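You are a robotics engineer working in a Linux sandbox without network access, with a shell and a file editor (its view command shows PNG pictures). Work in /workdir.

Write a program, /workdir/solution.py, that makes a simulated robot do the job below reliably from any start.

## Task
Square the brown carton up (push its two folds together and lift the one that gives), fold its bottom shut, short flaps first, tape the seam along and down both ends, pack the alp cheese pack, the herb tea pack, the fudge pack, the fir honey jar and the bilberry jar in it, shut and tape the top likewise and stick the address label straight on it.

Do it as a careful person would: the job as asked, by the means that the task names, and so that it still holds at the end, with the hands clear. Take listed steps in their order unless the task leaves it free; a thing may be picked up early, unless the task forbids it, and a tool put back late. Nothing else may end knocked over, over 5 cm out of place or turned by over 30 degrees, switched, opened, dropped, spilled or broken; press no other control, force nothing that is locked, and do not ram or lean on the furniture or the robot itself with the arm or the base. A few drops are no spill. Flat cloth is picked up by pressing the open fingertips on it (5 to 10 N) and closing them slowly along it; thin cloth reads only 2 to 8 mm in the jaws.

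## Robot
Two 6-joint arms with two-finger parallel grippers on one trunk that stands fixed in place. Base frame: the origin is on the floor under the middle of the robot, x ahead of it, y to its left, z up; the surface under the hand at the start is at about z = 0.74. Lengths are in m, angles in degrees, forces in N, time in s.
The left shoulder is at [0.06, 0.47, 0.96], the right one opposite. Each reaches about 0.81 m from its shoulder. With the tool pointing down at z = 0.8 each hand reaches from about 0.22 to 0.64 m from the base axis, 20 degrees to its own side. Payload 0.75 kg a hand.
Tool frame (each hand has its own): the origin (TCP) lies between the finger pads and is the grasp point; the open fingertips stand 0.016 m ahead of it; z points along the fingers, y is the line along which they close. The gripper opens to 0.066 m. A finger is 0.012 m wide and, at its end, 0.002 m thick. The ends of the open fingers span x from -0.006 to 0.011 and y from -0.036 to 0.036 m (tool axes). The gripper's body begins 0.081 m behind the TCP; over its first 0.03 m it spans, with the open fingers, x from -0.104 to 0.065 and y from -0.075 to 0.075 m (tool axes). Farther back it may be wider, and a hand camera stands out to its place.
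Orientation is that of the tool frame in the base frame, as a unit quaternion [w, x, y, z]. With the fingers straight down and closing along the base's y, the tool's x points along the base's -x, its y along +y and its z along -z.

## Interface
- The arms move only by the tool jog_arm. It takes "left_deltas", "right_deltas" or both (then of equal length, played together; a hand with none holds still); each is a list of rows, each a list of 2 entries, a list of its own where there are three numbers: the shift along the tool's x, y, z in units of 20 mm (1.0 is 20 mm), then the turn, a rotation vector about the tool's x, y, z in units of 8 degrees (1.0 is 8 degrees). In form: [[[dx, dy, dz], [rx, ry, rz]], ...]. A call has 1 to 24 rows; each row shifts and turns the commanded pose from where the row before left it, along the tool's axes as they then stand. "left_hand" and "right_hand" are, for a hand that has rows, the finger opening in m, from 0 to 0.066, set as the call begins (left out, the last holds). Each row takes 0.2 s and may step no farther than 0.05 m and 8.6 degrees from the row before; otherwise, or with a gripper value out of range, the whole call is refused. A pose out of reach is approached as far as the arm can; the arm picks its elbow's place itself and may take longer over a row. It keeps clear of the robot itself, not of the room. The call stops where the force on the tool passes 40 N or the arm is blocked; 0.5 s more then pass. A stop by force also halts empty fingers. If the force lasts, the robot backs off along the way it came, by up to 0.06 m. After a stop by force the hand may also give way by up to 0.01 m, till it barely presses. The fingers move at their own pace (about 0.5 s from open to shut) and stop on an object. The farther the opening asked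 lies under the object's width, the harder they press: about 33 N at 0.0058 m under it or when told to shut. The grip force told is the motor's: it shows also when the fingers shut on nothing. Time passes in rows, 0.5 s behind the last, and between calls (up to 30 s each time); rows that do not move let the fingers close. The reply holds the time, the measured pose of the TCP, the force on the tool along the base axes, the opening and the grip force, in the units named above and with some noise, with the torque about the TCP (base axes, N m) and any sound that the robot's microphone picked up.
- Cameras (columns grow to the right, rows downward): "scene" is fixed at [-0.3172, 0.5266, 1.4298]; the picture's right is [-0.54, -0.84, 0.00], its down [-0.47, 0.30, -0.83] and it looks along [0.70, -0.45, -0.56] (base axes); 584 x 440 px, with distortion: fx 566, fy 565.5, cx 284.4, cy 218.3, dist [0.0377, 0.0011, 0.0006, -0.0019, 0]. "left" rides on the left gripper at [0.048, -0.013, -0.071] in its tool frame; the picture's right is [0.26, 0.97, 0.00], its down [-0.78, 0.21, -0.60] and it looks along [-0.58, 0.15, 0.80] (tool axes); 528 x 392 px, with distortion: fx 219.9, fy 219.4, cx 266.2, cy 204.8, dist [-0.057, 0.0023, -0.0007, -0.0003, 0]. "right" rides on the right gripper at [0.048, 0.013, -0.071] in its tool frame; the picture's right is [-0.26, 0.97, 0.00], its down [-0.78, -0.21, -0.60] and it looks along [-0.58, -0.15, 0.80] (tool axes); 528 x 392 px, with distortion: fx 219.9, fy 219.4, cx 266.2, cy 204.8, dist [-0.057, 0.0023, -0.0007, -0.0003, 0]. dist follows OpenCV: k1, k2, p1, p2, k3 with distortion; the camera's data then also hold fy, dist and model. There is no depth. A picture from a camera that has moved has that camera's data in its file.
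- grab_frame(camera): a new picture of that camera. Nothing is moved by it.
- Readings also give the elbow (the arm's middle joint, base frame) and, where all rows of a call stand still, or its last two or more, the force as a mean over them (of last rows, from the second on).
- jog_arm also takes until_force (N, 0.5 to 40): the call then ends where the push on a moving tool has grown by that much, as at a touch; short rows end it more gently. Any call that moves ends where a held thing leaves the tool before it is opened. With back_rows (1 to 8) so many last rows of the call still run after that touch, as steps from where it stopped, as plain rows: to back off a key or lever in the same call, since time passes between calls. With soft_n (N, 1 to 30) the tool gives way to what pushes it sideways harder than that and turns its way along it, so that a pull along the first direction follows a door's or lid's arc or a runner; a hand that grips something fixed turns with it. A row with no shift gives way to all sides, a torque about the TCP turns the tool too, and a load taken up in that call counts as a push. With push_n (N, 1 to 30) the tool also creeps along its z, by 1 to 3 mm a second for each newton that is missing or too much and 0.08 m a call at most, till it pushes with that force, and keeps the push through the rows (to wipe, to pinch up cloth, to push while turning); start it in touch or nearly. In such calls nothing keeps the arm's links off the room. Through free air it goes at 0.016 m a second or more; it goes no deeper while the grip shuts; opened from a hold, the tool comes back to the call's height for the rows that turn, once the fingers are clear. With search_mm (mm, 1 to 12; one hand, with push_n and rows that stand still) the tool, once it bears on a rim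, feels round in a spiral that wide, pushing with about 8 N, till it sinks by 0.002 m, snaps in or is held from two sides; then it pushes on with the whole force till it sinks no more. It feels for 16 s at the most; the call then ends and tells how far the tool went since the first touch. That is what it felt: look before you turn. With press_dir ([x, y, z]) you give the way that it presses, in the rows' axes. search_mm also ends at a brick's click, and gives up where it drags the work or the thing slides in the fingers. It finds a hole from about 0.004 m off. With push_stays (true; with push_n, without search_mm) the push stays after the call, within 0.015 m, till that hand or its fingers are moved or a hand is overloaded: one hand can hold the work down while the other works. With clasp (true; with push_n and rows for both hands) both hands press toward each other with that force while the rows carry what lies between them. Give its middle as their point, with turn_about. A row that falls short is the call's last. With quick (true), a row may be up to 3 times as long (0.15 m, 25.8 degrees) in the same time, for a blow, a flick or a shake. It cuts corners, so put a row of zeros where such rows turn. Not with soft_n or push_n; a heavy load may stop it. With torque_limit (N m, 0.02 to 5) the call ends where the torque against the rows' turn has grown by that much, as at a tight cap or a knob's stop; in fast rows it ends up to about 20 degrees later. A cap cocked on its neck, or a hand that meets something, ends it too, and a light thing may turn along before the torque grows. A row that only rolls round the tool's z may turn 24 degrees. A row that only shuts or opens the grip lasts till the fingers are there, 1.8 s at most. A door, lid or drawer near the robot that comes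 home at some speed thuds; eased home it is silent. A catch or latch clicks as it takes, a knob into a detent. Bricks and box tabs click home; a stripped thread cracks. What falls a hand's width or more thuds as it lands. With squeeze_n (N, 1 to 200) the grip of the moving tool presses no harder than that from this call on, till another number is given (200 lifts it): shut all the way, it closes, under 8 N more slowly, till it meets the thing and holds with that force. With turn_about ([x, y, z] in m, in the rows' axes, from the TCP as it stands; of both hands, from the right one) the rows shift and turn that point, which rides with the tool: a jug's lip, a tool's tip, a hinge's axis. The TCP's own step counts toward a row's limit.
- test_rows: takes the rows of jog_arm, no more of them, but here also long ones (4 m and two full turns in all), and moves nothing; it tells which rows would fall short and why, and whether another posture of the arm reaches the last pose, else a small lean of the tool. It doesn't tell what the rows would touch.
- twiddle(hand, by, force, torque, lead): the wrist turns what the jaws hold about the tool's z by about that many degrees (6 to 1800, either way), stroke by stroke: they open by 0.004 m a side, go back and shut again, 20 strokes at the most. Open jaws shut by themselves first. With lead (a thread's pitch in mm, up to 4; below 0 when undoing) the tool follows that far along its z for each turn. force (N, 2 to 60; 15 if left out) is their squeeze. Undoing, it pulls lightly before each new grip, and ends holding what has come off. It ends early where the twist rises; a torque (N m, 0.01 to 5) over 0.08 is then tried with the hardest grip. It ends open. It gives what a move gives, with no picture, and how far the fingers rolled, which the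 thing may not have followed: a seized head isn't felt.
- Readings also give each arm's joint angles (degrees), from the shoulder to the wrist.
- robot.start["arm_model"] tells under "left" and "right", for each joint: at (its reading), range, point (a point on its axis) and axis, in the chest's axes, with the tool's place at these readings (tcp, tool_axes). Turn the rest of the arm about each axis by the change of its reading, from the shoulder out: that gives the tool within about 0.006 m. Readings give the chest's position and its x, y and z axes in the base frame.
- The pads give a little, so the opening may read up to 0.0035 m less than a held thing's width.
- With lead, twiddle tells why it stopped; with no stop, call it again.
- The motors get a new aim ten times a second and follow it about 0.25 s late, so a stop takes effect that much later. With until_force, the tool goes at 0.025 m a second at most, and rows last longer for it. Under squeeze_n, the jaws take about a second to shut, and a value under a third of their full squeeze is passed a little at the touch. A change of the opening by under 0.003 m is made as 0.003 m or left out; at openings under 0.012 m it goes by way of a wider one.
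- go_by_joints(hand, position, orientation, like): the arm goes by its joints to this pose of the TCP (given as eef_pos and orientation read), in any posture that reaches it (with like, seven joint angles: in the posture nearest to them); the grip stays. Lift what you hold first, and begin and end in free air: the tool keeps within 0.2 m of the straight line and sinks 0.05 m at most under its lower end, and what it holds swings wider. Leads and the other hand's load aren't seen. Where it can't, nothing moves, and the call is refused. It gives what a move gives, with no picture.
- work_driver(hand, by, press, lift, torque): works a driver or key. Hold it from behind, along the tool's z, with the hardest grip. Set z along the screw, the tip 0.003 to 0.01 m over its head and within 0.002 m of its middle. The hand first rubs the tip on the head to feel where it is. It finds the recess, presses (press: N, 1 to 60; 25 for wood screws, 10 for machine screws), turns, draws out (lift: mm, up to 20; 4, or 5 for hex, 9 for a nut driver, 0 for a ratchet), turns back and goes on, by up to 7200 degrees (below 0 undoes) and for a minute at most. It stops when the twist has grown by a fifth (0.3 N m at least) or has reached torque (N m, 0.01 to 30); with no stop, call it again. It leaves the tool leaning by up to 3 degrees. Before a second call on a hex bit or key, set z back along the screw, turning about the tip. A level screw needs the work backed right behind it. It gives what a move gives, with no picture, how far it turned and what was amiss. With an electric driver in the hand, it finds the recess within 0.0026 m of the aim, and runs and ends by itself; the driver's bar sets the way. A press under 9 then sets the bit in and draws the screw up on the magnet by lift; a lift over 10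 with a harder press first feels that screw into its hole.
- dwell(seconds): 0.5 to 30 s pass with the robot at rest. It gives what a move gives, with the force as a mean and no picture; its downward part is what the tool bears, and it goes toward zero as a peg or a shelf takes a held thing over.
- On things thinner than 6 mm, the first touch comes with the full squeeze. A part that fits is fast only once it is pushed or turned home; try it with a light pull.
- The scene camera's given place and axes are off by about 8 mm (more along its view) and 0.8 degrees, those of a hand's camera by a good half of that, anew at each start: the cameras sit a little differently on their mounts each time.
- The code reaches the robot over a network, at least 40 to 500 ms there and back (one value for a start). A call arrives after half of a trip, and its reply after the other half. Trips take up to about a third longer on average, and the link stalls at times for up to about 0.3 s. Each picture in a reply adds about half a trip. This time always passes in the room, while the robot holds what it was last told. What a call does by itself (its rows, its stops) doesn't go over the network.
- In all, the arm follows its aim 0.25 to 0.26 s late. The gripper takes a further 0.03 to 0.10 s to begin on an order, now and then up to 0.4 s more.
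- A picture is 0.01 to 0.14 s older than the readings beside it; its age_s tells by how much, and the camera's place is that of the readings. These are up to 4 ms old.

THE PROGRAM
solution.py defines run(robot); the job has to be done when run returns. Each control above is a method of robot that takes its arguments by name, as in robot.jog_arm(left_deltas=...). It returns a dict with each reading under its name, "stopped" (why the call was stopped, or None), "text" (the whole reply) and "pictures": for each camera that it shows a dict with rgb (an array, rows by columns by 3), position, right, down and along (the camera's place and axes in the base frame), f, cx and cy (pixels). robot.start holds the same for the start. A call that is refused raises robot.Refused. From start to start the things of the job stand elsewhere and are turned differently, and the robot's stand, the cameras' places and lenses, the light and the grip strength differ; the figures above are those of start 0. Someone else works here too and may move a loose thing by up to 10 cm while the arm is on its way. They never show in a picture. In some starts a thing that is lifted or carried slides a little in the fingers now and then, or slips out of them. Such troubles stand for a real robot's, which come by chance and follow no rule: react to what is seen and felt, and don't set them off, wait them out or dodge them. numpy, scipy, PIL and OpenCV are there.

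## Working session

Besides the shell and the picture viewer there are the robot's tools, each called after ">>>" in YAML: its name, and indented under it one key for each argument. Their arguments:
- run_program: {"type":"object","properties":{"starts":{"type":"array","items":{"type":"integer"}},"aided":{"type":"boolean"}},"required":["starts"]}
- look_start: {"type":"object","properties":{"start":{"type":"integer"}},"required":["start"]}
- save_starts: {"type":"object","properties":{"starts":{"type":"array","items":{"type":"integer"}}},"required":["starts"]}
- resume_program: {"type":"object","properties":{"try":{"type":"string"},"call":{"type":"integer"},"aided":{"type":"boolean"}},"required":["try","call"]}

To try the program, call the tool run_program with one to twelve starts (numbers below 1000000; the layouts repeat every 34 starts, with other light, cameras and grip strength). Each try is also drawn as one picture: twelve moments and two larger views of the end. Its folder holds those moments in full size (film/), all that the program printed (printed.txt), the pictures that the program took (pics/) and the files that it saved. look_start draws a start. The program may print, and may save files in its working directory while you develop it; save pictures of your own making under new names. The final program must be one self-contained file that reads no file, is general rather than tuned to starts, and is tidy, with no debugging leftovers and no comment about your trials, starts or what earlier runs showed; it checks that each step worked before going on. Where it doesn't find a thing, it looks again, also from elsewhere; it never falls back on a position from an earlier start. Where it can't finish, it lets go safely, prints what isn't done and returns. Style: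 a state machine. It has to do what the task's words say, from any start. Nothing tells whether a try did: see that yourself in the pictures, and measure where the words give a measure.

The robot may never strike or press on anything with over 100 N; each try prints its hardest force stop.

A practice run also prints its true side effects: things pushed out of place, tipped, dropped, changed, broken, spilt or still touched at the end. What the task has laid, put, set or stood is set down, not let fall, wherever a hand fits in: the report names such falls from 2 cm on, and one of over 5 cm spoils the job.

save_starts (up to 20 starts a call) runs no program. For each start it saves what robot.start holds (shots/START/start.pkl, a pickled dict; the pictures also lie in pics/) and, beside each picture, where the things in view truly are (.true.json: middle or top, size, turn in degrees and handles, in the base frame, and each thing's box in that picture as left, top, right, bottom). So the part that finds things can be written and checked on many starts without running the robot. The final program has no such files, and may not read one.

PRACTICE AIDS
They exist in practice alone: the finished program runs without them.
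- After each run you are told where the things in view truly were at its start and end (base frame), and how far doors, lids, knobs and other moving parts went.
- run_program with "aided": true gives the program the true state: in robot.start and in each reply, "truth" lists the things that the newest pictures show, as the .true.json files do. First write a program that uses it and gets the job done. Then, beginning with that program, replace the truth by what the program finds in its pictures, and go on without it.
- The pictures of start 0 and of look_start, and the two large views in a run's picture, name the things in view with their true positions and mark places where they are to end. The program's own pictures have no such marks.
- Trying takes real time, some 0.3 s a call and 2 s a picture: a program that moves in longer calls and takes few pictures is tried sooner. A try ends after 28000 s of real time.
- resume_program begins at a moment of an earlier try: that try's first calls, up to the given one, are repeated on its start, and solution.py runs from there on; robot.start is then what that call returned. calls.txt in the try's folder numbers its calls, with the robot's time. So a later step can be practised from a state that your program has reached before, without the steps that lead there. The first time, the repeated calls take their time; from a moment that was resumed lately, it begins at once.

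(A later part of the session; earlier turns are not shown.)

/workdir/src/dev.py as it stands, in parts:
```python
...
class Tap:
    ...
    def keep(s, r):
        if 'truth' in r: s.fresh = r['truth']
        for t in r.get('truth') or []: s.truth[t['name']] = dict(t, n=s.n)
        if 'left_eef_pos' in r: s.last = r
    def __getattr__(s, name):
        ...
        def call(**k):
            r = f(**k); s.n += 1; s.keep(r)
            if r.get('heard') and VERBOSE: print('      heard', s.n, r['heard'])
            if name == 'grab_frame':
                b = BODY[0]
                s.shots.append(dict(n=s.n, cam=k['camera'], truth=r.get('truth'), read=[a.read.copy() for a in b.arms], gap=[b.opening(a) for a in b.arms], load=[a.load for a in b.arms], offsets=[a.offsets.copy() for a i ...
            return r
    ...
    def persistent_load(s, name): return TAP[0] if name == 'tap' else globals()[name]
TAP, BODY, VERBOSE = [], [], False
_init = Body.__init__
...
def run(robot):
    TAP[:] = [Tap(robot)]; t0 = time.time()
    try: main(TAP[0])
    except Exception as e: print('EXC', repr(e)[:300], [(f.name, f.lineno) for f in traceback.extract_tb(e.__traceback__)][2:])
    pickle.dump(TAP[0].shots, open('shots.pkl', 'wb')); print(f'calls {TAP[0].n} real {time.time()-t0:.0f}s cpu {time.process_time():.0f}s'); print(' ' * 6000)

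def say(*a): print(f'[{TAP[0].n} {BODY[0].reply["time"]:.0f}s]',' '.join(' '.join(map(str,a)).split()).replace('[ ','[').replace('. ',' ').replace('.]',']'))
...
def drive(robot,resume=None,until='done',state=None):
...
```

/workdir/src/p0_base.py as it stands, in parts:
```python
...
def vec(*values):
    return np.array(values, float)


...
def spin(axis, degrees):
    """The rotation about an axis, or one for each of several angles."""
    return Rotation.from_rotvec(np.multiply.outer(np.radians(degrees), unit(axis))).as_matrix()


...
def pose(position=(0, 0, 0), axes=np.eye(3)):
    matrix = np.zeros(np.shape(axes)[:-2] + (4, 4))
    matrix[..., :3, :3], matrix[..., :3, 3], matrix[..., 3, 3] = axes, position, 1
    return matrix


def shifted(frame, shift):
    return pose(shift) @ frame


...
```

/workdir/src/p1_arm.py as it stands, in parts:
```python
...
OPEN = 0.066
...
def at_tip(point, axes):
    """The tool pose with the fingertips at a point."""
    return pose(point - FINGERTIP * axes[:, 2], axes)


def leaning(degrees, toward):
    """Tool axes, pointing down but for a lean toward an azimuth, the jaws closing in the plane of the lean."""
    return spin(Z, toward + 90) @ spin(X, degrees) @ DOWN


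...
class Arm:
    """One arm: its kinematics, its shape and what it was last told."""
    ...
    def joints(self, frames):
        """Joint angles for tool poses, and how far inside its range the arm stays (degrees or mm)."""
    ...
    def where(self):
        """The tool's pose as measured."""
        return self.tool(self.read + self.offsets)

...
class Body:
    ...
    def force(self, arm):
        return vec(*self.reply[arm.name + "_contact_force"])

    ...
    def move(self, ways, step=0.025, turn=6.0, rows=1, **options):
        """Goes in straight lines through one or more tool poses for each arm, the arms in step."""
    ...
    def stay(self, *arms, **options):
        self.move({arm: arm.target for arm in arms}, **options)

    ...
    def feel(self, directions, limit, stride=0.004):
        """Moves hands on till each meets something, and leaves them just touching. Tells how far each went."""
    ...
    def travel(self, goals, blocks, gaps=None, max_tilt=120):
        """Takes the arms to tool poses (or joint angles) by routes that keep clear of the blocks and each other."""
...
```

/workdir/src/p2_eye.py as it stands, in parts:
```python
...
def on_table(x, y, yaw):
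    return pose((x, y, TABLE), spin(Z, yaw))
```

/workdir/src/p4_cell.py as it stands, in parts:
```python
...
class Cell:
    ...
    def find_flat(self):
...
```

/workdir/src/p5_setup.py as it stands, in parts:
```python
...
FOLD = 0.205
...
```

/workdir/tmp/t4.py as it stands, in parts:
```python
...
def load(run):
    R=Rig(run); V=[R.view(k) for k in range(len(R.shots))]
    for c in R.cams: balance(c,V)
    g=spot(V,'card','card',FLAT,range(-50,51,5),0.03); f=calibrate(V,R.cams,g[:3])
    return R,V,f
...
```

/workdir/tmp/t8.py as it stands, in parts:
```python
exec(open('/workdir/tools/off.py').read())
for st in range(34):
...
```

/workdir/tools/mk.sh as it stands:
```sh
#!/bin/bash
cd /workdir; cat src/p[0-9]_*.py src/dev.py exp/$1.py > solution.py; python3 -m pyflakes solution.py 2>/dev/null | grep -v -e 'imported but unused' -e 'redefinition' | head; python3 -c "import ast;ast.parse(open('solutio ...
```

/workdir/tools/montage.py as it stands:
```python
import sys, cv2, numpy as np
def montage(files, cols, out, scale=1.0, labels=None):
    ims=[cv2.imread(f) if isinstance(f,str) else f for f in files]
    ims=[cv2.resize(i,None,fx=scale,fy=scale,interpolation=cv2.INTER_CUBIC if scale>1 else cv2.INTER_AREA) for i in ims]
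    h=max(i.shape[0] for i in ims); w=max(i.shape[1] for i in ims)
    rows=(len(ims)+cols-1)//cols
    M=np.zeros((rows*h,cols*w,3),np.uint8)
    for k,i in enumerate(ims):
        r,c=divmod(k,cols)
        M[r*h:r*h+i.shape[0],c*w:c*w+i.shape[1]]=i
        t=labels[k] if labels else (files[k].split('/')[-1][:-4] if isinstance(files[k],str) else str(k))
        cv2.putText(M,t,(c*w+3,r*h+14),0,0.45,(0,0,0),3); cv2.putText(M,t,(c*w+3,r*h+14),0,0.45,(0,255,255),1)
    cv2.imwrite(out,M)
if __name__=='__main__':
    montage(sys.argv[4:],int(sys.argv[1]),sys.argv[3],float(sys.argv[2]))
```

>>> run_program:
  starts: [4,7,8,19]
  aided: true

```text
start 4: the program ran to its end; ended at 105 s after 65 calls; force stops 1, the hardest at 43 N; side effects: none; picture: runs/046_start4/film.png
truly, at the start (base frame, m): brown carton middle [0.271, 0.074, 0.742], turned -78.0 degrees; alp cheese pack middle [0.249, 0.256, 0.761], turned 179.0 degrees; brown carton inside top [0.222, 0.064, 0.828], turned -78.0 degrees; herb tea pack middle [0.317, 0.451, 0.762], turned -71.0 degrees; fudge pack middle [0.364, 0.299, 0.756], turned -11.0 degrees; fir honey jar middle [0.474, 0.462, 0.764], turned -168.0 degrees; bilberry jar middle [0.515, 0.333, 0.764], turned -174.0 degrees; address label middle [0.265, -0.484, 0.815], turned -121.0 degrees; brown carton back top flap middle [0.402, -0.072, 0.752], turned to 0.0 degrees (shut 90.0, open 0.0); brown carton back wall middle [0.305, -0.092, 0.752], turned to 178.0 degrees (shut 90.0, open 0.0); brown carton front top flap middle [0.368, 0.095, 0.742], turned to 0.0 degrees (shut 90.0, open 0.0); brown carton left top flap middle [0.357, 0.128, 0.749], turned to 0.0 degrees (shut 90.0, open 0.0); brown carton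 left wall middle [0.264, 0.109, 0.749], turned to 2.0 degrees (shut 90.0, open 0.0); brown carton back bottom flap middle [0.209, -0.112, 0.752], turned to 0.0 degrees (shut 90.0, open 0.0); brown carton left bottom flap middle [0.171, 0.089, 0.749], turned to 0.0 degrees (shut 90.0, open 0.0); leaflet middle [0.702, 0.076, 0.873], turned -95.0 degrees
truly, at the end (base frame, m): brown carton middle [0.351, 0.065, 0.748], turned -88.0 degrees; alp cheese pack middle [0.249, 0.256, 0.761], turned 179.0 degrees; brown carton inside top [0.301, 0.06, 0.835], turned -88.0 degrees; herb tea pack middle [0.317, 0.451, 0.762], turned -71.0 degrees; fudge pack middle [0.364, 0.299, 0.756], turned -11.0 degrees; fir honey jar middle [0.474, 0.462, 0.764], turned -168.0 degrees; bilberry jar middle [0.515, 0.333, 0.764], turned -174.0 degrees; address label middle [0.265, -0.484, 0.815], turned -121.0 degrees; brown carton left wall middle [0.349, 0.1, 0.756], turned to 2.0 degrees (shut 90.0, open 0.0); brown carton left top flap middle [0.444, 0.104, 0.756], turned to 0.2 degrees (shut 90.0, open 0.0); brown carton left bottom flap middle [0.254, 0.096, 0.756], turned to 0.2 degrees (shut 90.0, open 0.0); brown carton front top flap middle [0.449, 0.069, 0.748], turned to 0.0 degrees (shut 90.0, open 0.0); brown carton right wall middle [0.358, -0.14, 0.742], turned to 2.0 degrees (shut 90.0, open 0.0); brown carton back wall middle [0.357, -0.105, 0.751], turned to 178.0 degrees (shut 90.0, open 0.0); brown carton right bottom flap middle [0.263, -0.143, 0.742], turned to 0.1 degrees (shut 90.0, open 0.0); brown carton front bottom flap middle [0.252, 0.062, 0.748], turned to 0.0 degrees (shut 90.0, open 0.0)
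truly, parts that move: brown carton back top flap turns from 90 (shut) to 0 (open) degrees: 0 at the start, 0 to 0 on the way, 0 at the end; brown carton back wall turns from 90 (shut) to 0 (open) degrees: 178 at the start, 177.9 to 178 on the way, 178 at the end; brown carton front top flap turns from 90 (shut) to 0 (open) degrees: 0 at the start, 0 to 0.1 on the way, 0 at the end; brown carton left top flap turns from 90 (shut) to 0 (open) degrees: 0 at the start, 0 to 0.3 on the way, 0.2 at the end; brown carton left wall turns from 90 (shut) to 0 (open) degrees: 2 at the start, 2 to 2.1 on the way, 2 at the end; brown carton back bottom flap turns from 90 (shut) to 0 (open) degrees: 0 at the start, 0 to 0 on the way, 0 at the end; brown carton left bottom flap turns from 90 (shut) to 0 (open) degrees: 0 at the start, 0 to 0.2 on the way, 0.2 at the end; brown carton front bottom flap turns from 90 (shut) to 0 (open) degrees: 0 at the start, 0 to 0 on the way, 0 at the end

start 7: the program ran to its end; ended at 117 s after 68 calls; force stops 1, the hardest at 42 N; side effects: w carton right is still touched; w carton left is still touched; picture: runs/046_start7/film.png
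truly, at the start (base frame, m): brown carton middle [0.444, 0.122, 0.742], turned -85.0 degrees; alp cheese pack middle [0.327, 0.489, 0.761], turned 155.0 degrees; brown carton inside top [0.394, 0.117, 0.828], turned -85.0 degrees; herb tea pack middle [0.355, 0.345, 0.762], turned 125.0 degrees; fudge pack middle [0.512, 0.517, 0.756], turned -175.0 degrees; fir honey jar middle [0.497, 0.349, 0.764], turned 45.0 degrees; bilberry jar middle [0.249, 0.34, 0.764], turned 5.0 degrees; address label middle [0.255, -0.421, 0.815], turned -99.0 degrees; label feeder middle [0.281, -0.425, 0.777], turned -99.0 degrees; red tape gun middle [0.431, -0.259, 0.769], turned 1.0 degrees; brown carton left bottom flap middle [0.346, 0.147, 0.749], turned to 0.0 degrees (shut 90.0, open 0.0); brown carton left wall middle [0.44, 0.156, 0.749], turned to 2.0 degrees (shut 90.0, open 0.0); brown carton left top flap middle [0.535, 0.165, 0.749], turned to 0.0 degrees (shut 90.0, open 0.0); brown carton front bottom flap middle [0.345, 0.112, 0.742], turned to 0.0 degrees (shut 90.0, open 0.0)
truly, at the end (base frame, m): brown carton middle [0.453, 0.112, 0.781], turned -84.0 degrees; alp cheese pack middle [0.327, 0.489, 0.761], turned 155.0 degrees; brown carton inside top [0.401, 0.135, 0.863], turned -84.0 degrees; herb tea pack middle [0.355, 0.345, 0.762], turned 125.0 degrees; fudge pack middle [0.512, 0.517, 0.756], turned -175.0 degrees; fir honey jar middle [0.497, 0.349, 0.764], turned 45.0 degrees; bilberry jar middle [0.249, 0.34, 0.764], turned 5.0 degrees; address label middle [0.255, -0.421, 0.815], turned -99.0 degrees; brown carton left wall middle [0.449, 0.147, 0.776], turned to 2.1 degrees (shut 90.0, open 0.0); brown carton right wall middle [0.473, -0.08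, 0.851], turned to 2.1 degrees (shut 90.0, open 0.0); brown carton left top flap middle [0.544, 0.157, 0.776], turned to 0.0 degrees (shut 90.0, open 0.0); brown carton back wall middle [0.469, -0.044, 0.846], turned to 177.9 degrees (shut 90.0, open 0.0); brown carton left bottom flap middle [0.355, 0.137, 0.776], turned to 0.0 degrees (shut 90.0, open 0.0); brown carton back top flap middle [0.567, -0.034, 0.846], turned to 0.0 degrees (shut 90.0, open 0.0); brown carton front top flap middle [0.551, 0.122, 0.781], turned to -0.0 degrees (shut 90.0, open 0.0); brown carton right bottom flap middle [0.378, -0.089, 0.851], turned to -0.0 degrees (shut 90.0, open 0.0)
truly, parts that move: brown carton left bottom flap turns from 90 (shut) to 0 (open) degrees: 0 at the start, 0 to 0 on the way, 0 at the end; brown carton left wall turns from 90 (shut) to 0 (open) degrees: 2 at the start, 2 to 2.1 on the way, 2.1 at the end; brown carton left top flap turns from 90 (shut) to 0 (open) degrees: 0 at the start, 0 to 0 on the way, 0 at the end; brown carton front bottom flap turns from 90 (shut) to 0 (open) degrees: 0 at the start, 0 to 0 on the way, 0 at the end; brown carton front top flap turns from 90 (shut) to 0 (open) degrees: 0 at the start, 0 to 0 on the way, -0 at the end; brown carton right bottom flap turns from 90 (shut) to 0 (open) degrees: -0 at the start, -0 to -0 on the way, -0 at the end; brown carton back bottom flap turns from 90 (shut) to 0 (open) degrees: 0 at the start, 0 to 0 on the way, 0 at the end; brown carton back wall turns from 90 (shut) to 0 (open) degrees: 178 at the start, 177.9 to 178 on the way, 177.9 at the end

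start 8: the program ran to its end; ended at 80 s after 41 calls; force stops 0; side effects: none; picture: runs/046_start8/film.png
truly, at the start (base frame, m): brown carton middle [0.307, -0.055, 0.742], turned -59.0 degrees; alp cheese pack middle [0.343, 0.34, 0.761], turned 3.0 degrees; brown carton inside top [0.265, -0.081, 0.828], turned -59.0 degrees; herb tea pack middle [0.582, 0.154, 0.762], turned -50.0 degrees; fudge pack middle [0.334, 0.189, 0.756], turned 69.0 degrees; fir honey jar middle [0.227, 0.194, 0.764], turned -135.0 degrees; bilberry jar middle [0.426, 0.223, 0.764], turned -172.0 degrees; address label middle [0.289, -0.568, 0.815], turned -72.0 degrees; brown carton back wall middle [0.395, -0.201, 0.752], turned to 178.0 degrees (shut 90.0, open 0.0); brown carton back top flap middle [0.479, -0.15, 0.752], turned to 0.0 degrees (shut 90.0, open 0.0); brown carton back bottom flap middle [0.31, -0.252, 0.752], turned to 0.0 degrees (shut 90.0, open 0.0); red tape gun middle [0.469, -0.379, 0.769], turned 10.0 degrees; brown carton left top flap middle [0.371, 0.024, 0.749], turned to 0.0 degrees (shut 90.0, open 0.0); brown carton front top flap middle [0.392, -0.004, 0.742], turned to 0.0 degrees (shut 90.0, open 0.0); brown carton left wall middle [0.289, -0.025, 0.749], turned to 2.0 degrees (shut 90.0, open 0.0); brown carton front bottom flap middle [0.222, -0.106, 0.742], turned to 0.0 degrees (shut 90.0, open 0.0)
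truly, at the end (base frame, m): brown carton middle [0.307, -0.055, 0.742], turned -59.0 degrees; alp cheese pack middle [0.343, 0.34, 0.761], turned 3.0 degrees; brown carton inside top [0.265, -0.081, 0.828], turned -59.0 degrees; herb tea pack middle [0.582, 0.154, 0.762], turned -50.0 degrees; fudge pack middle [0.334, 0.189, 0.756], turned 69.0 degrees; fir honey jar middle [0.227, 0.194, 0.764], turned -135.0 degrees; bilberry jar middle [0.426, 0.223, 0.764], turned -172.0 degrees; address label middle [0.289, -0.568, 0.815], turned -72.0 degrees; red tape gun middle [0.469, -0.379, 0.769], turned 10.0 degrees; brown carton right bottom flap middle [0.331, -0.28, 0.745], turned to -0.0 degrees (shut 90.0, open 0.0); brown carton right wall middle [0.413, -0.231, 0.745], turned to 2.0 degrees (shut 90.0, open 0.0); label feeder middle [0.314, -0.56, 0.777], turned -72.0 degrees; brown carton back bottom flap middle [0.31, -0.252, 0.752], turned to 0.0 degrees (shut 90.0, open 0.0); brown carton back wall middle [0.395, -0.201, 0.752], turned to 178.0 degrees (shut 90.0, open 0.0); brown carton right top flap middle [0.494, -0.182, 0.745], turned to -0.0 degrees (shut 90.0, open 0.0); brown carton back top flap middle [0.479, -0.15, 0.752], turned to 0.0 degrees (shut 90.0, open 0.0)
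truly, parts that move: brown carton back wall turns from 90 (shut) to 0 (open) degrees: 178 at the start, 178 to 178 on the way, 178 at the end; brown carton back top flap turns from 90 (shut) to 0 (open) degrees: 0 at the start, 0 to 0 on the way, 0 at the end; brown carton back bottom flap turns from 90 (shut) to 0 (open) degrees: 0 at the start, 0 to 0 on the way, 0 at the end; brown carton left top flap turns from 90 (shut) to 0 (open) degrees: 0 at the start, 0 to 0 on the way, 0 at the end; brown carton front top flap turns from 90 (shut) to 0 (open) degrees: 0 at the start, 0 to 0 on the way, 0 at the end; brown carton left wall turns from 90 (shut) to 0 (open) degrees: 2 at the start, 2 to 2 on the way, 2 at the end; brown carton front bottom flap turns from 90 (shut) to 0 (open) degrees: 0 at the start, 0 to 0 on the way, 0 at the end; brown carton left bottom flap turns from 90 (shut) to 0 (open) degrees: 0 at the start, 0 to 0 on the way, 0 at the end

start 19: the program ran to its end; ended at 115 s after 69 calls; force stops 0; side effects: none; picture: runs/046_start19/film.png
truly, at the start (base frame, m): brown carton middle [0.454, 0.193, 0.742], turned -85.0 degrees; alp cheese pack middle [0.413, 0.384, 0.761], turned 50.0 degrees; brown carton inside top [0.404, 0.189, 0.828], turned -85.0 degrees; herb tea pack middle [0.594, 0.365, 0.762], turned -34.0 degrees; fudge pack middle [0.616, 0.505, 0.756], turned 20.0 degrees; fir honey jar middle [0.458, 0.491, 0.764], turned 47.0 degrees; bilberry jar middle [0.714, 0.472, 0.764], turned -84.0 degrees; address label middle [0.527, -0.366, 0.815], turned -110.0 degrees; brown carton back bottom flap middle [0.37, 0.015, 0.752], turned to 0.0 degrees (shut 90.0, open 0.0); brown carton front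 bottom flap middle [0.355, 0.185, 0.742], turned to 0.0 degrees (shut 90.0, open 0.0); brown carton back wall middle [0.468, 0.023, 0.752], turned to 178.0 degrees (shut 90.0, open 0.0); brown carton left bottom flap middle [0.356, 0.22, 0.749], turned to 0.0 degrees (shut 90.0, open 0.0); brown carton left wall middle [0.451, 0.228, 0.749], turned to 2.0 degrees (shut 90.0, open 0.0); brown carton back top flap middle [0.567, 0.032, 0.752], turned to 0.0 degrees (shut 90.0, open 0.0); brown carton front top flap middle [0.552, 0.201, 0.742], turned to 0.0 degrees (shut 90.0, open 0.0); brown carton left top flap middle [0.546, 0.236, 0.749], turned to 0.0 degrees (shut 90.0, open 0.0)
truly, at the end (base frame, m): brown carton middle [0.457, 0.069, 0.742], turned -89.0 degrees; alp cheese pack middle [0.413, 0.384, 0.761], turned 50.0 degrees; herb tea pack middle [0.594, 0.365, 0.762], turned -34.0 degrees; fudge pack middle [0.616, 0.505, 0.756], turned 20.0 degrees; fir honey jar middle [0.458, 0.491, 0.764], turned 47.0 degrees; bilberry jar middle [0.714, 0.472, 0.764], turned -84.0 degrees; address label middle [0.527, -0.366, 0.815], turned -110.0 degrees; brown carton back bottom flap middle [0.358, 0.043, 0.914], turned to 0.0 degrees (shut 90.0, open 0.0); brown carton back wall middle [0.457, 0.045, 0.914], turned to 98.3 degrees (shut 90.0, open 0.0); brown carton left bottom flap middle [0.359, 0.177, 0.828], turned to 0.0 degrees (shut 90.0, open 0.0); brown carton left wall middle [0.454, 0.179, 0.828], turned to 81.7 degrees (shut 90.0, open 0.0); brown carton back top flap middle [0.556, 0.047, 0.914], turned to 0.0 degrees (shut 90.0, open 0.0); brown carton left top flap middle [0.549, 0.181, 0.828], turned to 0.0 degrees (shut 90.0, open 0.0);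 brown carton right bottom flap middle [0.365, -0.067, 0.827], turned to -0.0 degrees (shut 90.0, open 0.0); brown carton front bottom flap middle [0.358, 0.067, 0.742], turned to 0.1 degrees (shut 90.0, open 0.0); brown carton right wall middle [0.46, -0.065, 0.828], turned to 81.7 degrees (shut 90.0, open 0.0)
truly, parts that move: brown carton back bottom flap turns from 90 (shut) to 0 (open) degrees: 0 at the start, 0 to 0 on the way, 0 at the end; brown carton front bottom flap turns from 90 (shut) to 0 (open) degrees: 0 at the start, 0 to 0.1 on the way, 0.1 at the end; brown carton back wall turns from 90 (shut) to 0 (open) degrees: 178 at the start, 45 to 178 on the way, 98.3 at the end; brown carton left bottom flap turns from 90 (shut) to 0 (open) degrees: 0 at the start, 0 to 0 on the way, 0 at the end; brown carton left wall turns from 90 (shut) to 0 (open) degrees: 2 at the start, 2 to 135 on the way, 81.7 at the end; brown carton back top flap turns from 90 (shut) to 0 (open) degrees: 0 at the start, 0 to 0 on the way, 0 at the end; brown carton front top flap turns from 90 (shut) to 0 (open) degrees: 0 at the start, 0 to 0 on the way, 0 at the end; brown carton left top flap turns from 90 (shut) to 0 (open) degrees: 0 at the start, 0 to 0 on the way, 0 at the end
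```

```bash
cd /workdir; cat > tools/log.sh <<'E'
#!/bin/bash
# usage: log.sh [run-number] [tail lines]
cd /workdir; n=${1:-$(ls runs | tail -1 | cut -c1-3)}; [ "$n" = "-" ] && n=$(ls runs | tail -1 | cut -c1-3)
for d in runs/${n}_*; do echo "## $d"; grep -v '^\s*$' $d/printed.txt | tail -${2:-40} | cut -c1-${3:-230}; done
E
bash tools/log.sh; python3 tools/montage.py 4 0.65 tmp/m.png $(for s in 4 7 8 19; do ls runs/046_start$s/film/* | tail -1; done)
```

```text
## runs/046_start19
[0 0s] survey
[37 54s] make_room
[37 54s] square
[61 98s] box [0.467 0.098 0.828] az 91 sh 83 [1 0 -0 0] sup 0.68 | true [0.46 0.09 0.828] az 91 up -0.00 bW97 lW83 rW83
[68 111s] box [0.46 0.074 0.828] az 92 sh 90 [1 0 -0 0] sup 0.41 | true [0.457 0.054 0.827] az 91 up -0.00 bW98 lW82 rW82
[68 111s] stand_up
EXC Trouble('the left arm has no way to get there') [('drive', 1473), ('step', 1405), ('stand_up', 1351), ('choose', 1031)]
calls 69 real 151s cpu 13s
## runs/046_start4
[0 0s] survey
[37 54s] make_room
[49 84s] square
EXC Trouble('the arm stopped: stopped in row 4 (left hand): the force on the tool passed its limit at 43 N (the readings are from after the stop); the commanded pose is now the measured one') [('drive', 1473), ('step', 1405), ('sq
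calls 65 real 132s cpu 14s
## runs/046_start7
[0 0s] survey
[37 54s] make_room
[40 71s] thing tape gun [0.586 -0.303 1.516] [0.74 0.41] ([0.431, -0.259, 0.769], 1.0)
[50 90s] thing tape gun [0.567 -0.33 2.446] [0.72 0.59] ([0.412, -0.287, 0.769], 2.0)
[50 90s] square
EXC Trouble('the arm stopped: stopped in row 3 (left hand): the force on the tool passed its limit at 42 N (the readings are from after the stop); the commanded pose is now the measured one') [('drive', 1473), ('step', 1405), ('sq
calls 68 real 143s cpu 16s
## runs/046_start8
[0 0s] survey
[36 51s] make_room
[39 69s] thing tape gun [0.621 -0.406 9.7 ] [0.75 0.56] ([0.469, -0.379, 0.769], 10.0)
EXC Trouble('a pose was out of reach') [('drive', 1473), ('step', 1405), ('make_room', 1265), ('take_gun', 1238), ('approach', 1124), ('travel', 1005), ('travel', 454), ('play', 373), ('send', 388)]
calls 41 real 95s cpu 16s
```

View /workdir/tmp/m.png

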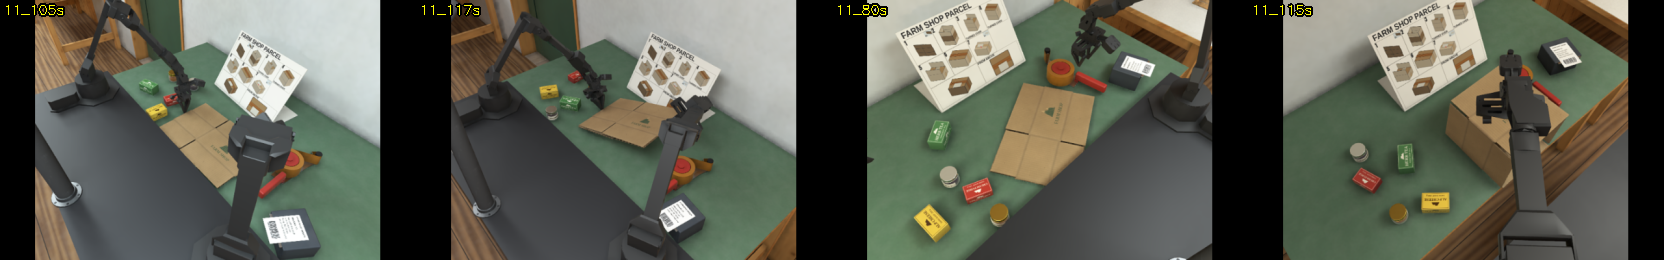

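```bash
cd /workdir; cat > exp/q1.py <<'E'
def wall(robot): return [t['now'] for t in robot.fresh if t['name'] in('brown carton left wall','brown carton right wall')][0]
def main(robot):
    j=drive(robot,('046_start7',50),until='square'); b=j.body; L,R=j.arms; j.find_flat(); F=on_table(*j.flat); inw={a:a.mirror*F[:3,1] for a in j.arms}; first=True
    for ll,zl,mode,lr,zr in((22,0,0,26,6.5),(35,0,1,15,4),(10,0,1,15,11),(35,0,1,15,11),(35,0,1,15,7.5),(35,0,0,26,6.5),(10,0,1,15,8)):
        def hands(out,hl,hr):
            A=leaning(lr,-105); s=-np.sign(A[2,1])
            return {L:F@at_tip(vec(0.015,FOLD+0.002+out,hl),leaning(ll,90)@spin(Z,180)),R:F@at_tip(vec(-0.02,-FOLD-0.002*(1-mode)-out,hr)-mode*s*0.033*A[:,1],A)}
        gaps={L:0,R:OPEN*mode}
        if first: j.travel(hands(0.008,0.05,0.05),gaps); first=False
        else: b.move(hands(0.008,0.04,0.04),gaps=gaps,push={L:0*Z,R:0*Z})
        b.move(hands(0.008,0.003,0.003),step=0.012); g=b.feel({L:-Z,R:-Z},0.016); hl,hr=0.003+g[L][2]+zl/1000,0.003+g[R][2]+zr/1000; z0=[a.where[2,3] for a in j.arms]
        sq=lambda f:{L:f*inw[L]-2*Z,R:f*inw[R]}
        b.move(hands(0.008,hl,hr),step=0.003,rest=2); b.move(hands(0,hl,hr),rows=4,rest=2,push=sq(7))
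        e={a:((a.where-a.target)[:3,3]@inw[a])*inw[a] for a in j.arms}; b.move({a:shifted(a.target,e[a]) for a in j.arms},push=sq(8))
        hs=lambda:np.round([1000*(a.where[2,3]-z) for a,z in zip(j.arms,z0)],1); o=f'{ll,zl,mode,lr,zr} table {np.round([1000*(0.003+g[a][2]) for a in j.arms],1)} in {hs()} w0 {wall(robot)}'; w0=wall(robot)
        b.move({L:L.target,R:shifted(R.target,0.008*Z)},step=0.004)
        for f in(11,14,18,22,26):
            b.stay(L,R,rows=2,rest=1,push=sq(f))
            if wall(robot)>w0+0.5: break
        say(o,'f',f,'w',wall(robot),hs(),b.force(L).round(),b.force(R).round())
        b.move(hands(0.002,hl,hr),push=sq(2),rows=3); b.move(hands(0.01,hl+0.003,hr),push={L:0*Z,R:0*Z},rows=3)
        if wall(robot)>2.2:
            p=lambda z:{L:hands(0.01,0.04,0)[L],R:F@at_tip(vec(0,-0.1,z),leaning(15,-105))}
            b.move({R:shifted(R.target,0.05*Z)}); b.move(p(0.05),gaps={R:0}); b.move(p(0.008),step=0.01,rest=3); b.move(p(0.05))
E
bash tools/mk.sh q1; grep -i -m3 'reach' runs/046_start8/calls.txt | cut -c1-300; tail -2 runs/046_start8/calls.txt | cut -c1-300
```

```text
40 75.4 s jog_arm
41 79.6 s jog_arm
```

>>> resume_program:
  try: "046_start7"
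  call: 50
  aided: true

```text
start 7: the program ran to its end; ended at 238 s after 117 calls; force stops 0; side effects: w carton back is still touched; picture: runs/047_start7/film.png
truly, at the start (base frame, m): brown carton middle [0.444, 0.122, 0.742], turned -85.0 degrees; alp cheese pack middle [0.327, 0.489, 0.761], turned 155.0 degrees; brown carton inside top [0.394, 0.117, 0.828], turned -85.0 degrees; herb tea pack middle [0.355, 0.345, 0.762], turned 125.0 degrees; fudge pack middle [0.512, 0.517, 0.756], turned -175.0 degrees; fir honey jar middle [0.497, 0.349, 0.764], turned 45.0 degrees; bilberry jar middle [0.249, 0.34, 0.764], turned 5.0 degrees; address label middle [0.255, -0.421, 0.815], turned -99.0 degrees; label feeder middle [0.281, -0.425, 0.777], turned -99.0 degrees; red tape gun middle [0.431, -0.259, 0.769], turned 1.0 degrees; brown carton left bottom flap middle [0.346, 0.147, 0.749], turned to 0.0 degrees (shut 90.0, open 0.0); brown carton left wall middle [0.44, 0.156, 0.749], turned to 2.0 degrees (shut 90.0, open 0.0); brown carton left top flap middle [0.535, 0.165, 0.749], turned to 0.0 degrees (shut 90.0, open 0.0); brown carton front bottom flap middle [0.345, 0.112, 0.742], turned to 0.0 degrees (shut 90.0, open 0.0)
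truly, at the end (base frame, m): brown carton middle [0.452, 0.079, 0.743], turned -88.0 degrees; alp cheese pack middle [0.327, 0.489, 0.761], turned 155.0 degrees; brown carton inside top [0.403, 0.077, 0.829], turned -88.0 degrees; herb tea pack middle [0.355, 0.345, 0.762], turned 125.0 degrees; fudge pack middle [0.512, 0.517, 0.756], turned -175.0 degrees; fir honey jar middle [0.497, 0.349, 0.764], turned 45.0 degrees; bilberry jar middle [0.249, 0.34, 0.764], turned 5.0 degrees; address label middle [0.255, -0.421, 0.815], turned -99.0 degrees; brown carton right wall middle [0.46, -0.126, 0.744], turned to 2.0 degrees (shut 90.0, open 0.0); brown carton back wall middle [0.459, -0.091, 0.751], turned to 178.0 degrees (shut 90.0, open 0.0); brown carton back bottom flap middle [0.36, -0.094, 0.751], turned to 0.0 degrees (shut 90.0, open 0.0); brown carton back top flap middle [0.558, -0.087, 0.751], turned to 0.0 degrees (shut 90.0, open 0.0); brown carton left wall middle [0.451, 0.114, 0.75], turned to 2.0 degrees (shut 90.0, open 0.0); red tape gun middle [0.405, -0.315, 0.769], turned 1.0 degrees; brown carton left top flap middle [0.546, 0.118, 0.75], turned to 0.0 degrees (shut 90.0, open 0.0); brown carton left bottom flap middle [0.356, 0.111, 0.75], turned to 0.0 degrees (shut 90.0, open 0.0)
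truly, parts that move: brown carton left bottom flap turns from 90 (shut) to 0 (open) degrees: 0 at the start, 0 to 0 on the way, 0 at the end; brown carton left wall turns from 90 (shut) to 0 (open) degrees: 2 at the start, 2 to 2 on the way, 2 at the end; brown carton left top flap turns from 90 (shut) to 0 (open) degrees: 0 at the start, 0 to 0 on the way, 0 at the end; brown carton front bottom flap turns from 90 (shut) to 0 (open) degrees: 0 at the start, 0 to 0 on the way, 0 at the end; brown carton front top flap turns from 90 (shut) to 0 (open) degrees: 0 at the start, 0 to 0 on the way, 0 at the end; brown carton right bottom flap turns from 90 (shut) to 0 (open) degrees: -0 at the start, -0 to -0 on the way, 0 at the end; brown carton back bottom flap turns from 90 (shut) to 0 (open) degrees: 0 at the start, 0 to 0 on the way, 0 at the end; brown carton back wall turns from 90 (shut) to 0 (open) degrees: 178 at the start, 178 to 178 on the way, 178 at the end
```

```bash
cd /workdir; bash tools/log.sh
```

```text
## runs/047_start7
[50 90s] end
[69 115s] (22, 0, 0, 26, 6.5) table [1 12.9] in [2.8 10.8] w0 2.0 f 26 w 2.0 [9.8 28.6] [-2 2 1] [-0 -0 -2]
[85 135s] (35, 0, 1, 15, 4) table [1.4 8.8] in [1.9 8.3] w0 2.0 f 26 w 2.0 [8.1 25.8] [-3 0 1] [-0 -0 -2]
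[101 155s] (10, 0, 1, 15, 11) table [0.6 9 ] in [2.5 17.2] w0 2.0 f 26 w 2.0 [8.7 33.2] [-2 2 -0] [2 1 -2]
[117 176s] (35, 0, 1, 15, 11) table [1.3 9.2] in [2.7 16.5] w0 2.0 f 26 w 2.0 [10.9 35.1] [-2 1 1] [-1 -1 -2]
[133 195s] (35, 0, 1, 15, 7.5) table [1.7 9.1] in [2.5 13.4] w0 2.0 f 26 w 2.0 [9.2 30.9] [-1 1 0] [2 2 -3]
[149 215s] (35, 0, 0, 26, 6.5) table [1.4 13 ] in [1.8 12.4] w0 2.0 f 26 w 2.0 [8.8 27.1] [-4 2 0] [-0 -0 -3]
[165 235s] (10, 0, 1, 15, 8) table [0.6 9.5] in [1.5 14.1] w0 2.0 f 26 w 2.0 [7.9 30.9] [-1 1 1] [-1 -2 -2]
calls 167 real 168s cpu 1s
```

```bash
cd /workdir; python3 tools/montage.py 3 0.8 tmp/m.png $(ls runs/047_start7/film/* | sed -n '2p;3p;4p'); python3 - <<'E'
import pickle
for r in('046_start7','047_start7'):
  for e in pickle.load(open(f'/workdir/runs/{r}/shots.pkl','rb'))[-5:]:
    print(r,e['n'],e['cam'],[(t['centre'],t['yaw']) for t in e['truth'] if t['name'] in('brown carton','brown carton inside')][:1])
E
```

```text
Traceback (most recent call last):
  File "<stdin>", line 4, in <module>
KeyError: 'centre'
```

View /workdir/tmp/m.png

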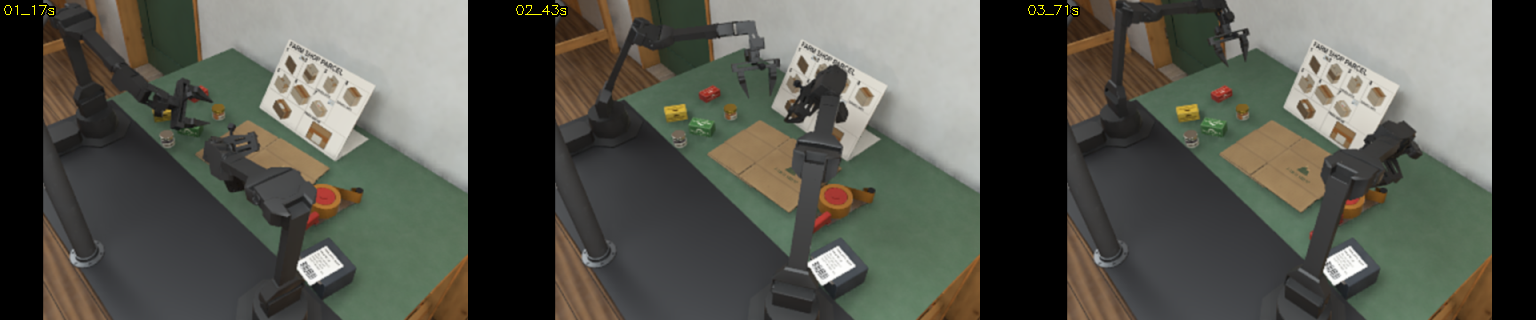

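```bash
cd /workdir; python3 - <<'E'
s=open('src/dev.py').read()
s=s.replace("r = f(**k); s.n += 1; s.keep(r)\n","r = f(**k); s.n += 1; s.keep(r)\n            if 'left_eef_pos' in r: LOG.append(dict(n=s.n, t=r['time'], truth=r.get('truth'), stopped=r['stopped'], heard=r.get('heard'), text=r['text'][:600] if any('reach' in x for x in r) else '', **{h: dict(pos=r[h+'_eef_pos'], quat=r[h+'_orientation'], q=r[h+'_joint angles'], F=r[h+'_contact_force'], gap=r[h+'_finger_gap'], aim=a.aim.copy(), off=a.offsets.copy(), push=a.push.copy()) for h, a in zip(('left','right'), BODY[0].arms)}))\n")
s=s.replace("TAP, BODY, VERBOSE = [], [], False","TAP, BODY, LOG, VERBOSE = [], [], [], False").replace("pickle.dump(TAP[0].shots, open('shots.pkl', 'wb'));","pickle.dump(TAP[0].shots, open('shots.pkl', 'wb')); pickle.dump(LOG, open('log.pkl', 'wb'));")
open('src/dev.py','w').write(s)
E
cat > tools/calls.py <<'E'
"""calls.py RUN FROM TO [truth names...]: tips, lag, forces per call"""
exec(open('/workdir/tools/off.py').read())
L=pickle.load(open(f'/workdir/runs/{sys.argv[1]}/log.pkl','rb')); A={'left':Arm('left'),'right':Arm('right')}; hs=os.environ.get('H','left right').split()
for e in L:
    if int(sys.argv[2])<=e['n']<=int(sys.argv[3]):
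        o=f"{e['n']}"
        for h in hs:
            a=A[h]; d=e[h]; w,x,y,z=d['quat']; a.read=a.joints(pose(d['pos'],Rotation.from_quat([x,y,z,w]).as_matrix()))[0]; a.offsets=d['off']; a.aim=d['aim']
            o+=f" |{(a.tip*1000).round()} e{((a.where-a.target)[:3,3]*1000).round()} F{np.round(d['F'])}"+(f" g{d['gap']}" if 0<d['gap']<0.064 else '')
        for k in sys.argv[4:]:
            for t in e['truth'] or []:
                if t['name'].endswith(k): o+=f" {k[:6]}:"+(f"{t['now']}" if 'now' in t else f"{t.get('centre',t.get('top'))},{t.get('yaw')},{t.get('tilt')}")
        print(' '.join((o+f" {e['stopped'] or ''}"[:50]+f" {e['heard'] or ''} {e['text']}").split()).replace('[ ','[').replace('. ',' ').replace('.]',']').replace('-0 ','0 '))
E
python3 - <<'E'
import pickle
for r in('046_start7','047_start7'):
  for e in pickle.load(open(f'/workdir/runs/{r}/shots.pkl','rb'))[-4:]:
    print(r,e['n'],e['cam'],[(t['centre'],t['yaw']) for t in e['truth'] if t['name'] in('brown carton',)][:1])
E
sed -n 48,60p runs/047_start7/calls.txt | tr '\n' ';'; sed -n 48,60p runs/046_start7/calls.txt | tr '\n' ';'; sed -i 's/,(10,0,1,15,11).*):$/):/' exp/q1.py; bash tools/mk.sh q1
```

```text
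046_start7 50 scene [([0.444, 0.122, 0.742], -85.0)]
046_start7 52 left [([0.444, 0.122, 0.742], -85.0)]
046_start7 53 right [([0.444, 0.122, 0.742], -85.0)]
046_start7 54 scene [([0.444, 0.122, 0.742], -85.0)]
047_start7 52 left [([0.444, 0.122, 0.742], -85.0)]
047_start7 53 right [([0.444, 0.122, 0.742], -85.0)]
047_start7 54 scene [([0.444, 0.122, 0.742], -85.0)]
48 90.0 s jog_arm;49 90.0 s grab_frame;50 90.1 s grab_frame;51 92.6 s jog_arm;52 92.7 s grab_frame;53 92.8 s grab_frame;54 92.9 s grab_frame;55 98.5 s jog_arm;56 99.5 s jog_arm;57 101.3 s jog_arm;58 102.2 s jog_arm;59 103.2 s jog_arm;60 104.0 s jog_arm;48 90.0 s jog_arm;49 90.0 s grab_frame;50 90.1 s grab_frame;51 92.8 s jog_arm;52 92.9 s grab_frame;53 93.0 s grab_frame;54 93.1 s grab_frame;55 98.8 s jog_arm;56 101.3 s jog_arm;57 103.3 s jog_arm;58 104.2 s jog_arm;59 105.2 s jog_arm;60 106.0 s jog_arm;
```

>>> resume_program:
  try: "046_start7"
  call: 50
  aided: true

```text
start 7: the program ran to its end; ended at 138 s after 37 calls; force stops 0; side effects: w carton back is still touched; picture: runs/048_start7/film.png
truly, at the start (base frame, m): brown carton middle [0.444, 0.122, 0.742], turned -85.0 degrees; alp cheese pack middle [0.327, 0.489, 0.761], turned 155.0 degrees; brown carton inside top [0.394, 0.117, 0.828], turned -85.0 degrees; herb tea pack middle [0.355, 0.345, 0.762], turned 125.0 degrees; fudge pack middle [0.512, 0.517, 0.756], turned -175.0 degrees; fir honey jar middle [0.497, 0.349, 0.764], turned 45.0 degrees; bilberry jar middle [0.249, 0.34, 0.764], turned 5.0 degrees; address label middle [0.255, -0.421, 0.815], turned -99.0 degrees; label feeder middle [0.281, -0.425, 0.777], turned -99.0 degrees; red tape gun middle [0.431, -0.259, 0.769], turned 1.0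 degrees; brown carton left bottom flap middle [0.346, 0.147, 0.749], turned to 0.0 degrees (shut 90.0, open 0.0); brown carton left wall middle [0.44, 0.156, 0.749], turned to 2.0 degrees (shut 90.0, open 0.0); brown carton left top flap middle [0.535, 0.165, 0.749], turned to 0.0 degrees (shut 90.0, open 0.0); brown carton front bottom flap middle [0.345, 0.112, 0.742], turned to 0.0 degrees (shut 90.0, open 0.0)
truly, at the end (base frame, m): brown carton middle [0.444, 0.091, 0.744], turned -85.0 degrees; alp cheese pack middle [0.327, 0.489, 0.761], turned 155.0 degrees; brown carton inside top [0.395, 0.084, 0.831], turned -85.0 degrees; herb tea pack middle [0.355, 0.345, 0.762], turned 125.0 degrees; fudge pack middle [0.512, 0.517, 0.756], turned -175.0 degrees; fir honey jar middle [0.497, 0.349, 0.764], turned 45.0 degrees; bilberry jar middle [0.249, 0.34, 0.764], turned 5.0 degrees; address label middle [0.255, -0.421, 0.815], turned -99.0 degrees; brown carton back wall middle [0.46, -0.079, 0.75], turned to 178.0 degrees (shut 90.0, open 0.0); brown carton back bottom flap middle [0.362, -0.088, 0.75], turned to 0.0 degrees (shut 90.0, open 0.0); brown carton back top flap middle [0.559, -0.069, 0.75], turned to 0.0 degrees (shut 90.0, open 0.0); brown carton left wall middle [0.441, 0.125, 0.752], turned to 2.0 degrees (shut 90.0, open 0.0); brown carton left top flap middle [0.535, 0.134, 0.752], turned to 0.0 degrees (shut 90.0, open 0.0); red tape gun middle [0.407, -0.312, 0.769], turned -3.0 degrees; brown carton left bottom flap middle [0.346, 0.116, 0.752], turned to 0.0 degrees (shut 90.0, open 0.0); brown carton front top flap middle [0.542, 0.1, 0.744], turned to 0.0 degrees (shut 90.0, open 0.0)
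truly, parts that move: brown carton left bottom flap turns from 90 (shut) to 0 (open) degrees: 0 at the start, 0 to 0 on the way, 0 at the end; brown carton left wall turns from 90 (shut) to 0 (open) degrees: 2 at the start, 2 to 2 on the way, 2 at the end; brown carton left top flap turns from 90 (shut) to 0 (open) degrees: 0 at the start, 0 to 0 on the way, 0 at the end; brown carton front bottom flap turns from 90 (shut) to 0 (open) degrees: 0 at the start, 0 to 0 on the way, 0 at the end; brown carton right bottom flap turns from 90 (shut) to 0 (open) degrees: -0 at the start, -0 to -0 on the way, 0 at the end; brown carton right wall turns from 90 (shut) to 0 (open) degrees: 2 at the start, 2 to 2 on the way, 2 at the end; brown carton back bottom flap turns from 90 (shut) to 0 (open) degrees: 0 at the start, 0 to 0 on the way, 0 at the end; brown carton back wall turns from 90 (shut) to 0 (open) degrees: 178 at the start, 178 to 178 on the way, 178 at the end
```

```bash
cd /workdir; python3 tools/calls.py 048_start7 55 68 carton | cut -c1-200
```

```text
55 |[447 254 788] e[-2 -1 -2] F[0 0 1] |[458 -174 790] e[0 2 0] F[-4 -2 1] carton:[0.444, 0.122, 0.742],-85.0,0
56 |[447 254 788] e[-2 -1 -2] F[0 0 1] |[458 -174 790] e[0 2 0] F[-4 -1 1] carton:[0.444, 0.122, 0.742],-85.0,0
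57 |[446 254 741] e[-3 -1 -2] F[-2 1 2] |[462 -174 755] e[4 2 12] F[-7 -5 18] carton:[0.444, 0.122, 0.742],-85.0,0
58 |[446 254 741] e[-3 -1 2] F[-7 6 10] |[463 -174 755] e[5 2 12] F[-7 -4 17] carton:[0.444, 0.122, 0.742],-85.0,0
59 |[447 254 741] e[-3 -1 6] F[-15 10 20] |[463 -174 755] e[5 2 12] F[-6 -4 16] carton:[0.444, 0.122, 0.742],-85.0,0
60 |[446 254 741] e[-3 -1 0] F[0 0 -2] |[460 -176 754] e[2 1 -1] F[4 2 -3] carton:[0.444, 0.122, 0.742],-85.0,0
61 |[447 254 742] e[-3 -1 1] F[1 -1 -2] |[459 -176 759] e[1 0 -2] F[3 3 -3] carton:[0.444, 0.122, 0.742],-85.0,0
62 |[449 239 744] e[-1 -8 3] F[-4 2 2] |[454 -159 764] e[-2 9 3] F[-4 -2 1] carton:[0.444, 0.115, 0.742],-85.0,0
63 |[450 230 744] e[-1 -9 3] F[-4 3 1] |[453 -148 765] e[-3 11 4] F[-4 -2 1] carton:[0.444, 0.106, 0.742],-85.0,0
64 |[450 230 744] e[-1 -9 3] F[-3 2 1] |[452 -147 770] e[-4 12 1] F[0 1 -3] carton:[0.444, 0.105, 0.742],-85.0,0
65 |[451 226 746] e[0 -13 5] F[-4 3 2] |[450 -144 773] e[-6 15 4] F[1 0 -2] carton:[0.445, 0.102, 0.743],-85.0,0
66 |[451 221 747] e[0 -18 6] F[-1 1 0] |[449 -141 775] e[-7 18 6] F[-1 0 -2] carton:[0.445, 0.097, 0.743],-85.0,0
67 |[448 216 747] e[-3 -23 6] F[-2 1 1] |[446 -134 776] e[-10 24 7] F[-1 -1 -3] carton:[0.444, 0.092, 0.742],-85.0,0
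68 |[449 211 749] e[-2 -28 8] F[-3 2 1] |[444 -129 779] e[-12 30 10] F[-1 0 -3] carton:[0.444, 0.091, 0.742],-85.0,0
```

```bash
cd /workdir; python3 - <<'E'
s=open('exp/q1.py').read()
s=s.replace("((22,0,0,26,6.5),(35,0,1,15,4))","((22,0,0,26,6.5),(35,0,1,15,4),(10,0,1,15,11),(10,0,1,15,8),(35,0,1,15,11),(35,0,0,26,6.5),(35,0,1,15,7.5))").replace("hands(0.008,","hands(0.014,").replace("hands(0.01,","hands(0.014,")
s=s.replace("b.move(hands(0,hl,hr),rows=4,rest=2,push=sq(7))","b.move(hands(0.001,hl,hr),rows=4,rest=2,push=sq(6))")
open('exp/q1.py','w').write(s)
E
bash tools/mk.sh q1
```

```text
(no output)
```

>>> resume_program:
  try: "046_start7"
  call: 50
  aided: true

```text
start 7: the program ran to its end; ended at 235 s after 115 calls; force stops 0; side effects: none; picture: runs/049_start7/film.png
truly, at the start (base frame, m): brown carton middle [0.444, 0.122, 0.742], turned -85.0 degrees; alp cheese pack middle [0.327, 0.489, 0.761], turned 155.0 degrees; brown carton inside top [0.394, 0.117, 0.828], turned -85.0 degrees; herb tea pack middle [0.355, 0.345, 0.762], turned 125.0 degrees; fudge pack middle [0.512, 0.517, 0.756], turned -175.0 degrees; fir honey jar middle [0.497, 0.349, 0.764], turned 45.0 degrees; bilberry jar middle [0.249, 0.34, 0.764], turned 5.0 degrees; address label middle [0.255, -0.421, 0.815], turned -99.0 degrees; label feeder middle [0.281, -0.425, 0.777], turned -99.0 degrees; red tape gun middle [0.431, -0.259, 0.769], turned 1.0 degrees; brown carton left bottom flap middle [0.346, 0.147, 0.749], turned to 0.0 degrees (shut 90.0, open 0.0); brown carton left wall middle [0.44, 0.156, 0.749], turned to 2.0 degrees (shut 90.0, open 0.0); brown carton left top flap middle [0.535, 0.165, 0.749], turned to 0.0 degrees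 (shut 90.0, open 0.0); brown carton front bottom flap middle [0.345, 0.112, 0.742], turned to 0.0 degrees (shut 90.0, open 0.0)
truly, at the end (base frame, m): brown carton middle [0.452, 0.176, 0.742], turned -87.0 degrees; alp cheese pack middle [0.327, 0.489, 0.761], turned 155.0 degrees; brown carton inside top [0.403, 0.174, 0.828], turned -87.0 degrees; herb tea pack middle [0.355, 0.345, 0.762], turned 125.0 degrees; fudge pack middle [0.512, 0.517, 0.756], turned -175.0 degrees; fir honey jar middle [0.497, 0.349, 0.764], turned 45.0 degrees; bilberry jar middle [0.249, 0.34, 0.764], turned 5.0 degrees; address label middle [0.255, -0.421, 0.815], turned -99.0 degrees; brown carton left wall middle [0.451, 0.211, 0.749], turned to 2.0 degrees (shut 90.0, open 0.0); brown carton left bottom flap middle [0.356, 0.207, 0.749], turned to 0.0 degrees (shut 90.0, open 0.0); brown carton left top flap middle [0.545, 0.215, 0.749], turned to 0.0 degrees (shut 90.0, open 0.0); brown carton right wall middle [0.462, -0.029, 0.745], turned to 2.0 degrees (shut 90.0, open 0.0); brown carton front bottom flap middle [0.353, 0.171, 0.742], turned to 0.0 degrees (shut 90.0, open 0.0); brown carton front top flap middle [0.551, 0.18, 0.742], turned to 0.0 degrees (shut 90.0, open 0.0); brown carton right bottom flap middle [0.367, -0.033, 0.745], turned to 0.0 degrees (shut 90.0, open 0.0); red tape gun middle [0.405, -0.318, 0.769], turned -6.0 degrees
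truly, parts that move: brown carton left bottom flap turns from 90 (shut) to 0 (open) degrees: 0 at the start, 0 to 0 on the way, 0 at the end; brown carton left wall turns from 90 (shut) to 0 (open) degrees: 2 at the start, 2 to 2 on the way, 2 at the end; brown carton left top flap turns from 90 (shut) to 0 (open) degrees: 0 at the start, 0 to 0 on the way, 0 at the end; brown carton front bottom flap turns from 90 (shut) to 0 (open) degrees: 0 at the start, 0 to 0 on the way, 0 at the end; brown carton right bottom flap turns from 90 (shut) to 0 (open) degrees: -0 at the start, -0 to -0 on the way, 0 at the end; brown carton right wall turns from 90 (shut) to 0 (open) degrees: 2 at the start, 2 to 2 on the way, 2 at the end; brown carton back bottom flap turns from 90 (shut) to 0 (open) degrees: 0 at the start, 0 to 0 on the way, 0 at the end; brown carton back wall turns from 90 (shut) to 0 (open) degrees: 178 at the start, 178 to 178 on the way, 178 at the end
```

```bash
cd /workdir; bash tools/log.sh
```

```text
## runs/049_start7
[50 90s] end
[69 115s] (22, 0, 0, 26, 6.5) table [1 15.4] in [2.6 11.1] w0 2.0 f 26 w 2.0 [10 28.9] [-1 1 1] [-0 -0 -3]
[85 135s] (35, 0, 1, 15, 4) table [1.4 8.6] in [2.4 8.1] w0 2.0 f 26 w 2.0 [9.2 26.6] [-3 1 1] [1 0 -2]
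[101 155s] (10, 0, 1, 15, 11) table [0.8 8.8] in [3.6 17.2] w0 2.0 f 26 w 2.0 [10.8 33.5] [-3 1 1] [-0 -2 -2]
[117 174s] (10, 0, 1, 15, 8) table [7.3 1.4] in [3.9 13.5] w0 2.0 f 26 w 2.0 [13.1 32.5] [-0 0 0] [2 2 -2]
[133 195s] (35, 0, 1, 15, 11) table [9 1.2] in [3.1 15.7] w0 2.0 f 26 w 2.0 [8.4 33.7] [-2 1 -1] [0 -1 -2]
[147 212s] (35, 0, 0, 26, 6.5) table [9.3 12.5] in [4 12.2] w0 2.0 f 26 w 2.0 [11.6 25.9] [-2 1 1] [-0 -1 -2]
[163 232s] (35, 0, 1, 15, 7.5) table [9.4 0.9] in [3.3 13.5] w0 2.0 f 26 w 2.0 [10.1 31 ] [-3 1 0] [-1 -0 -2]
calls 165 real 139s cpu 1s
```

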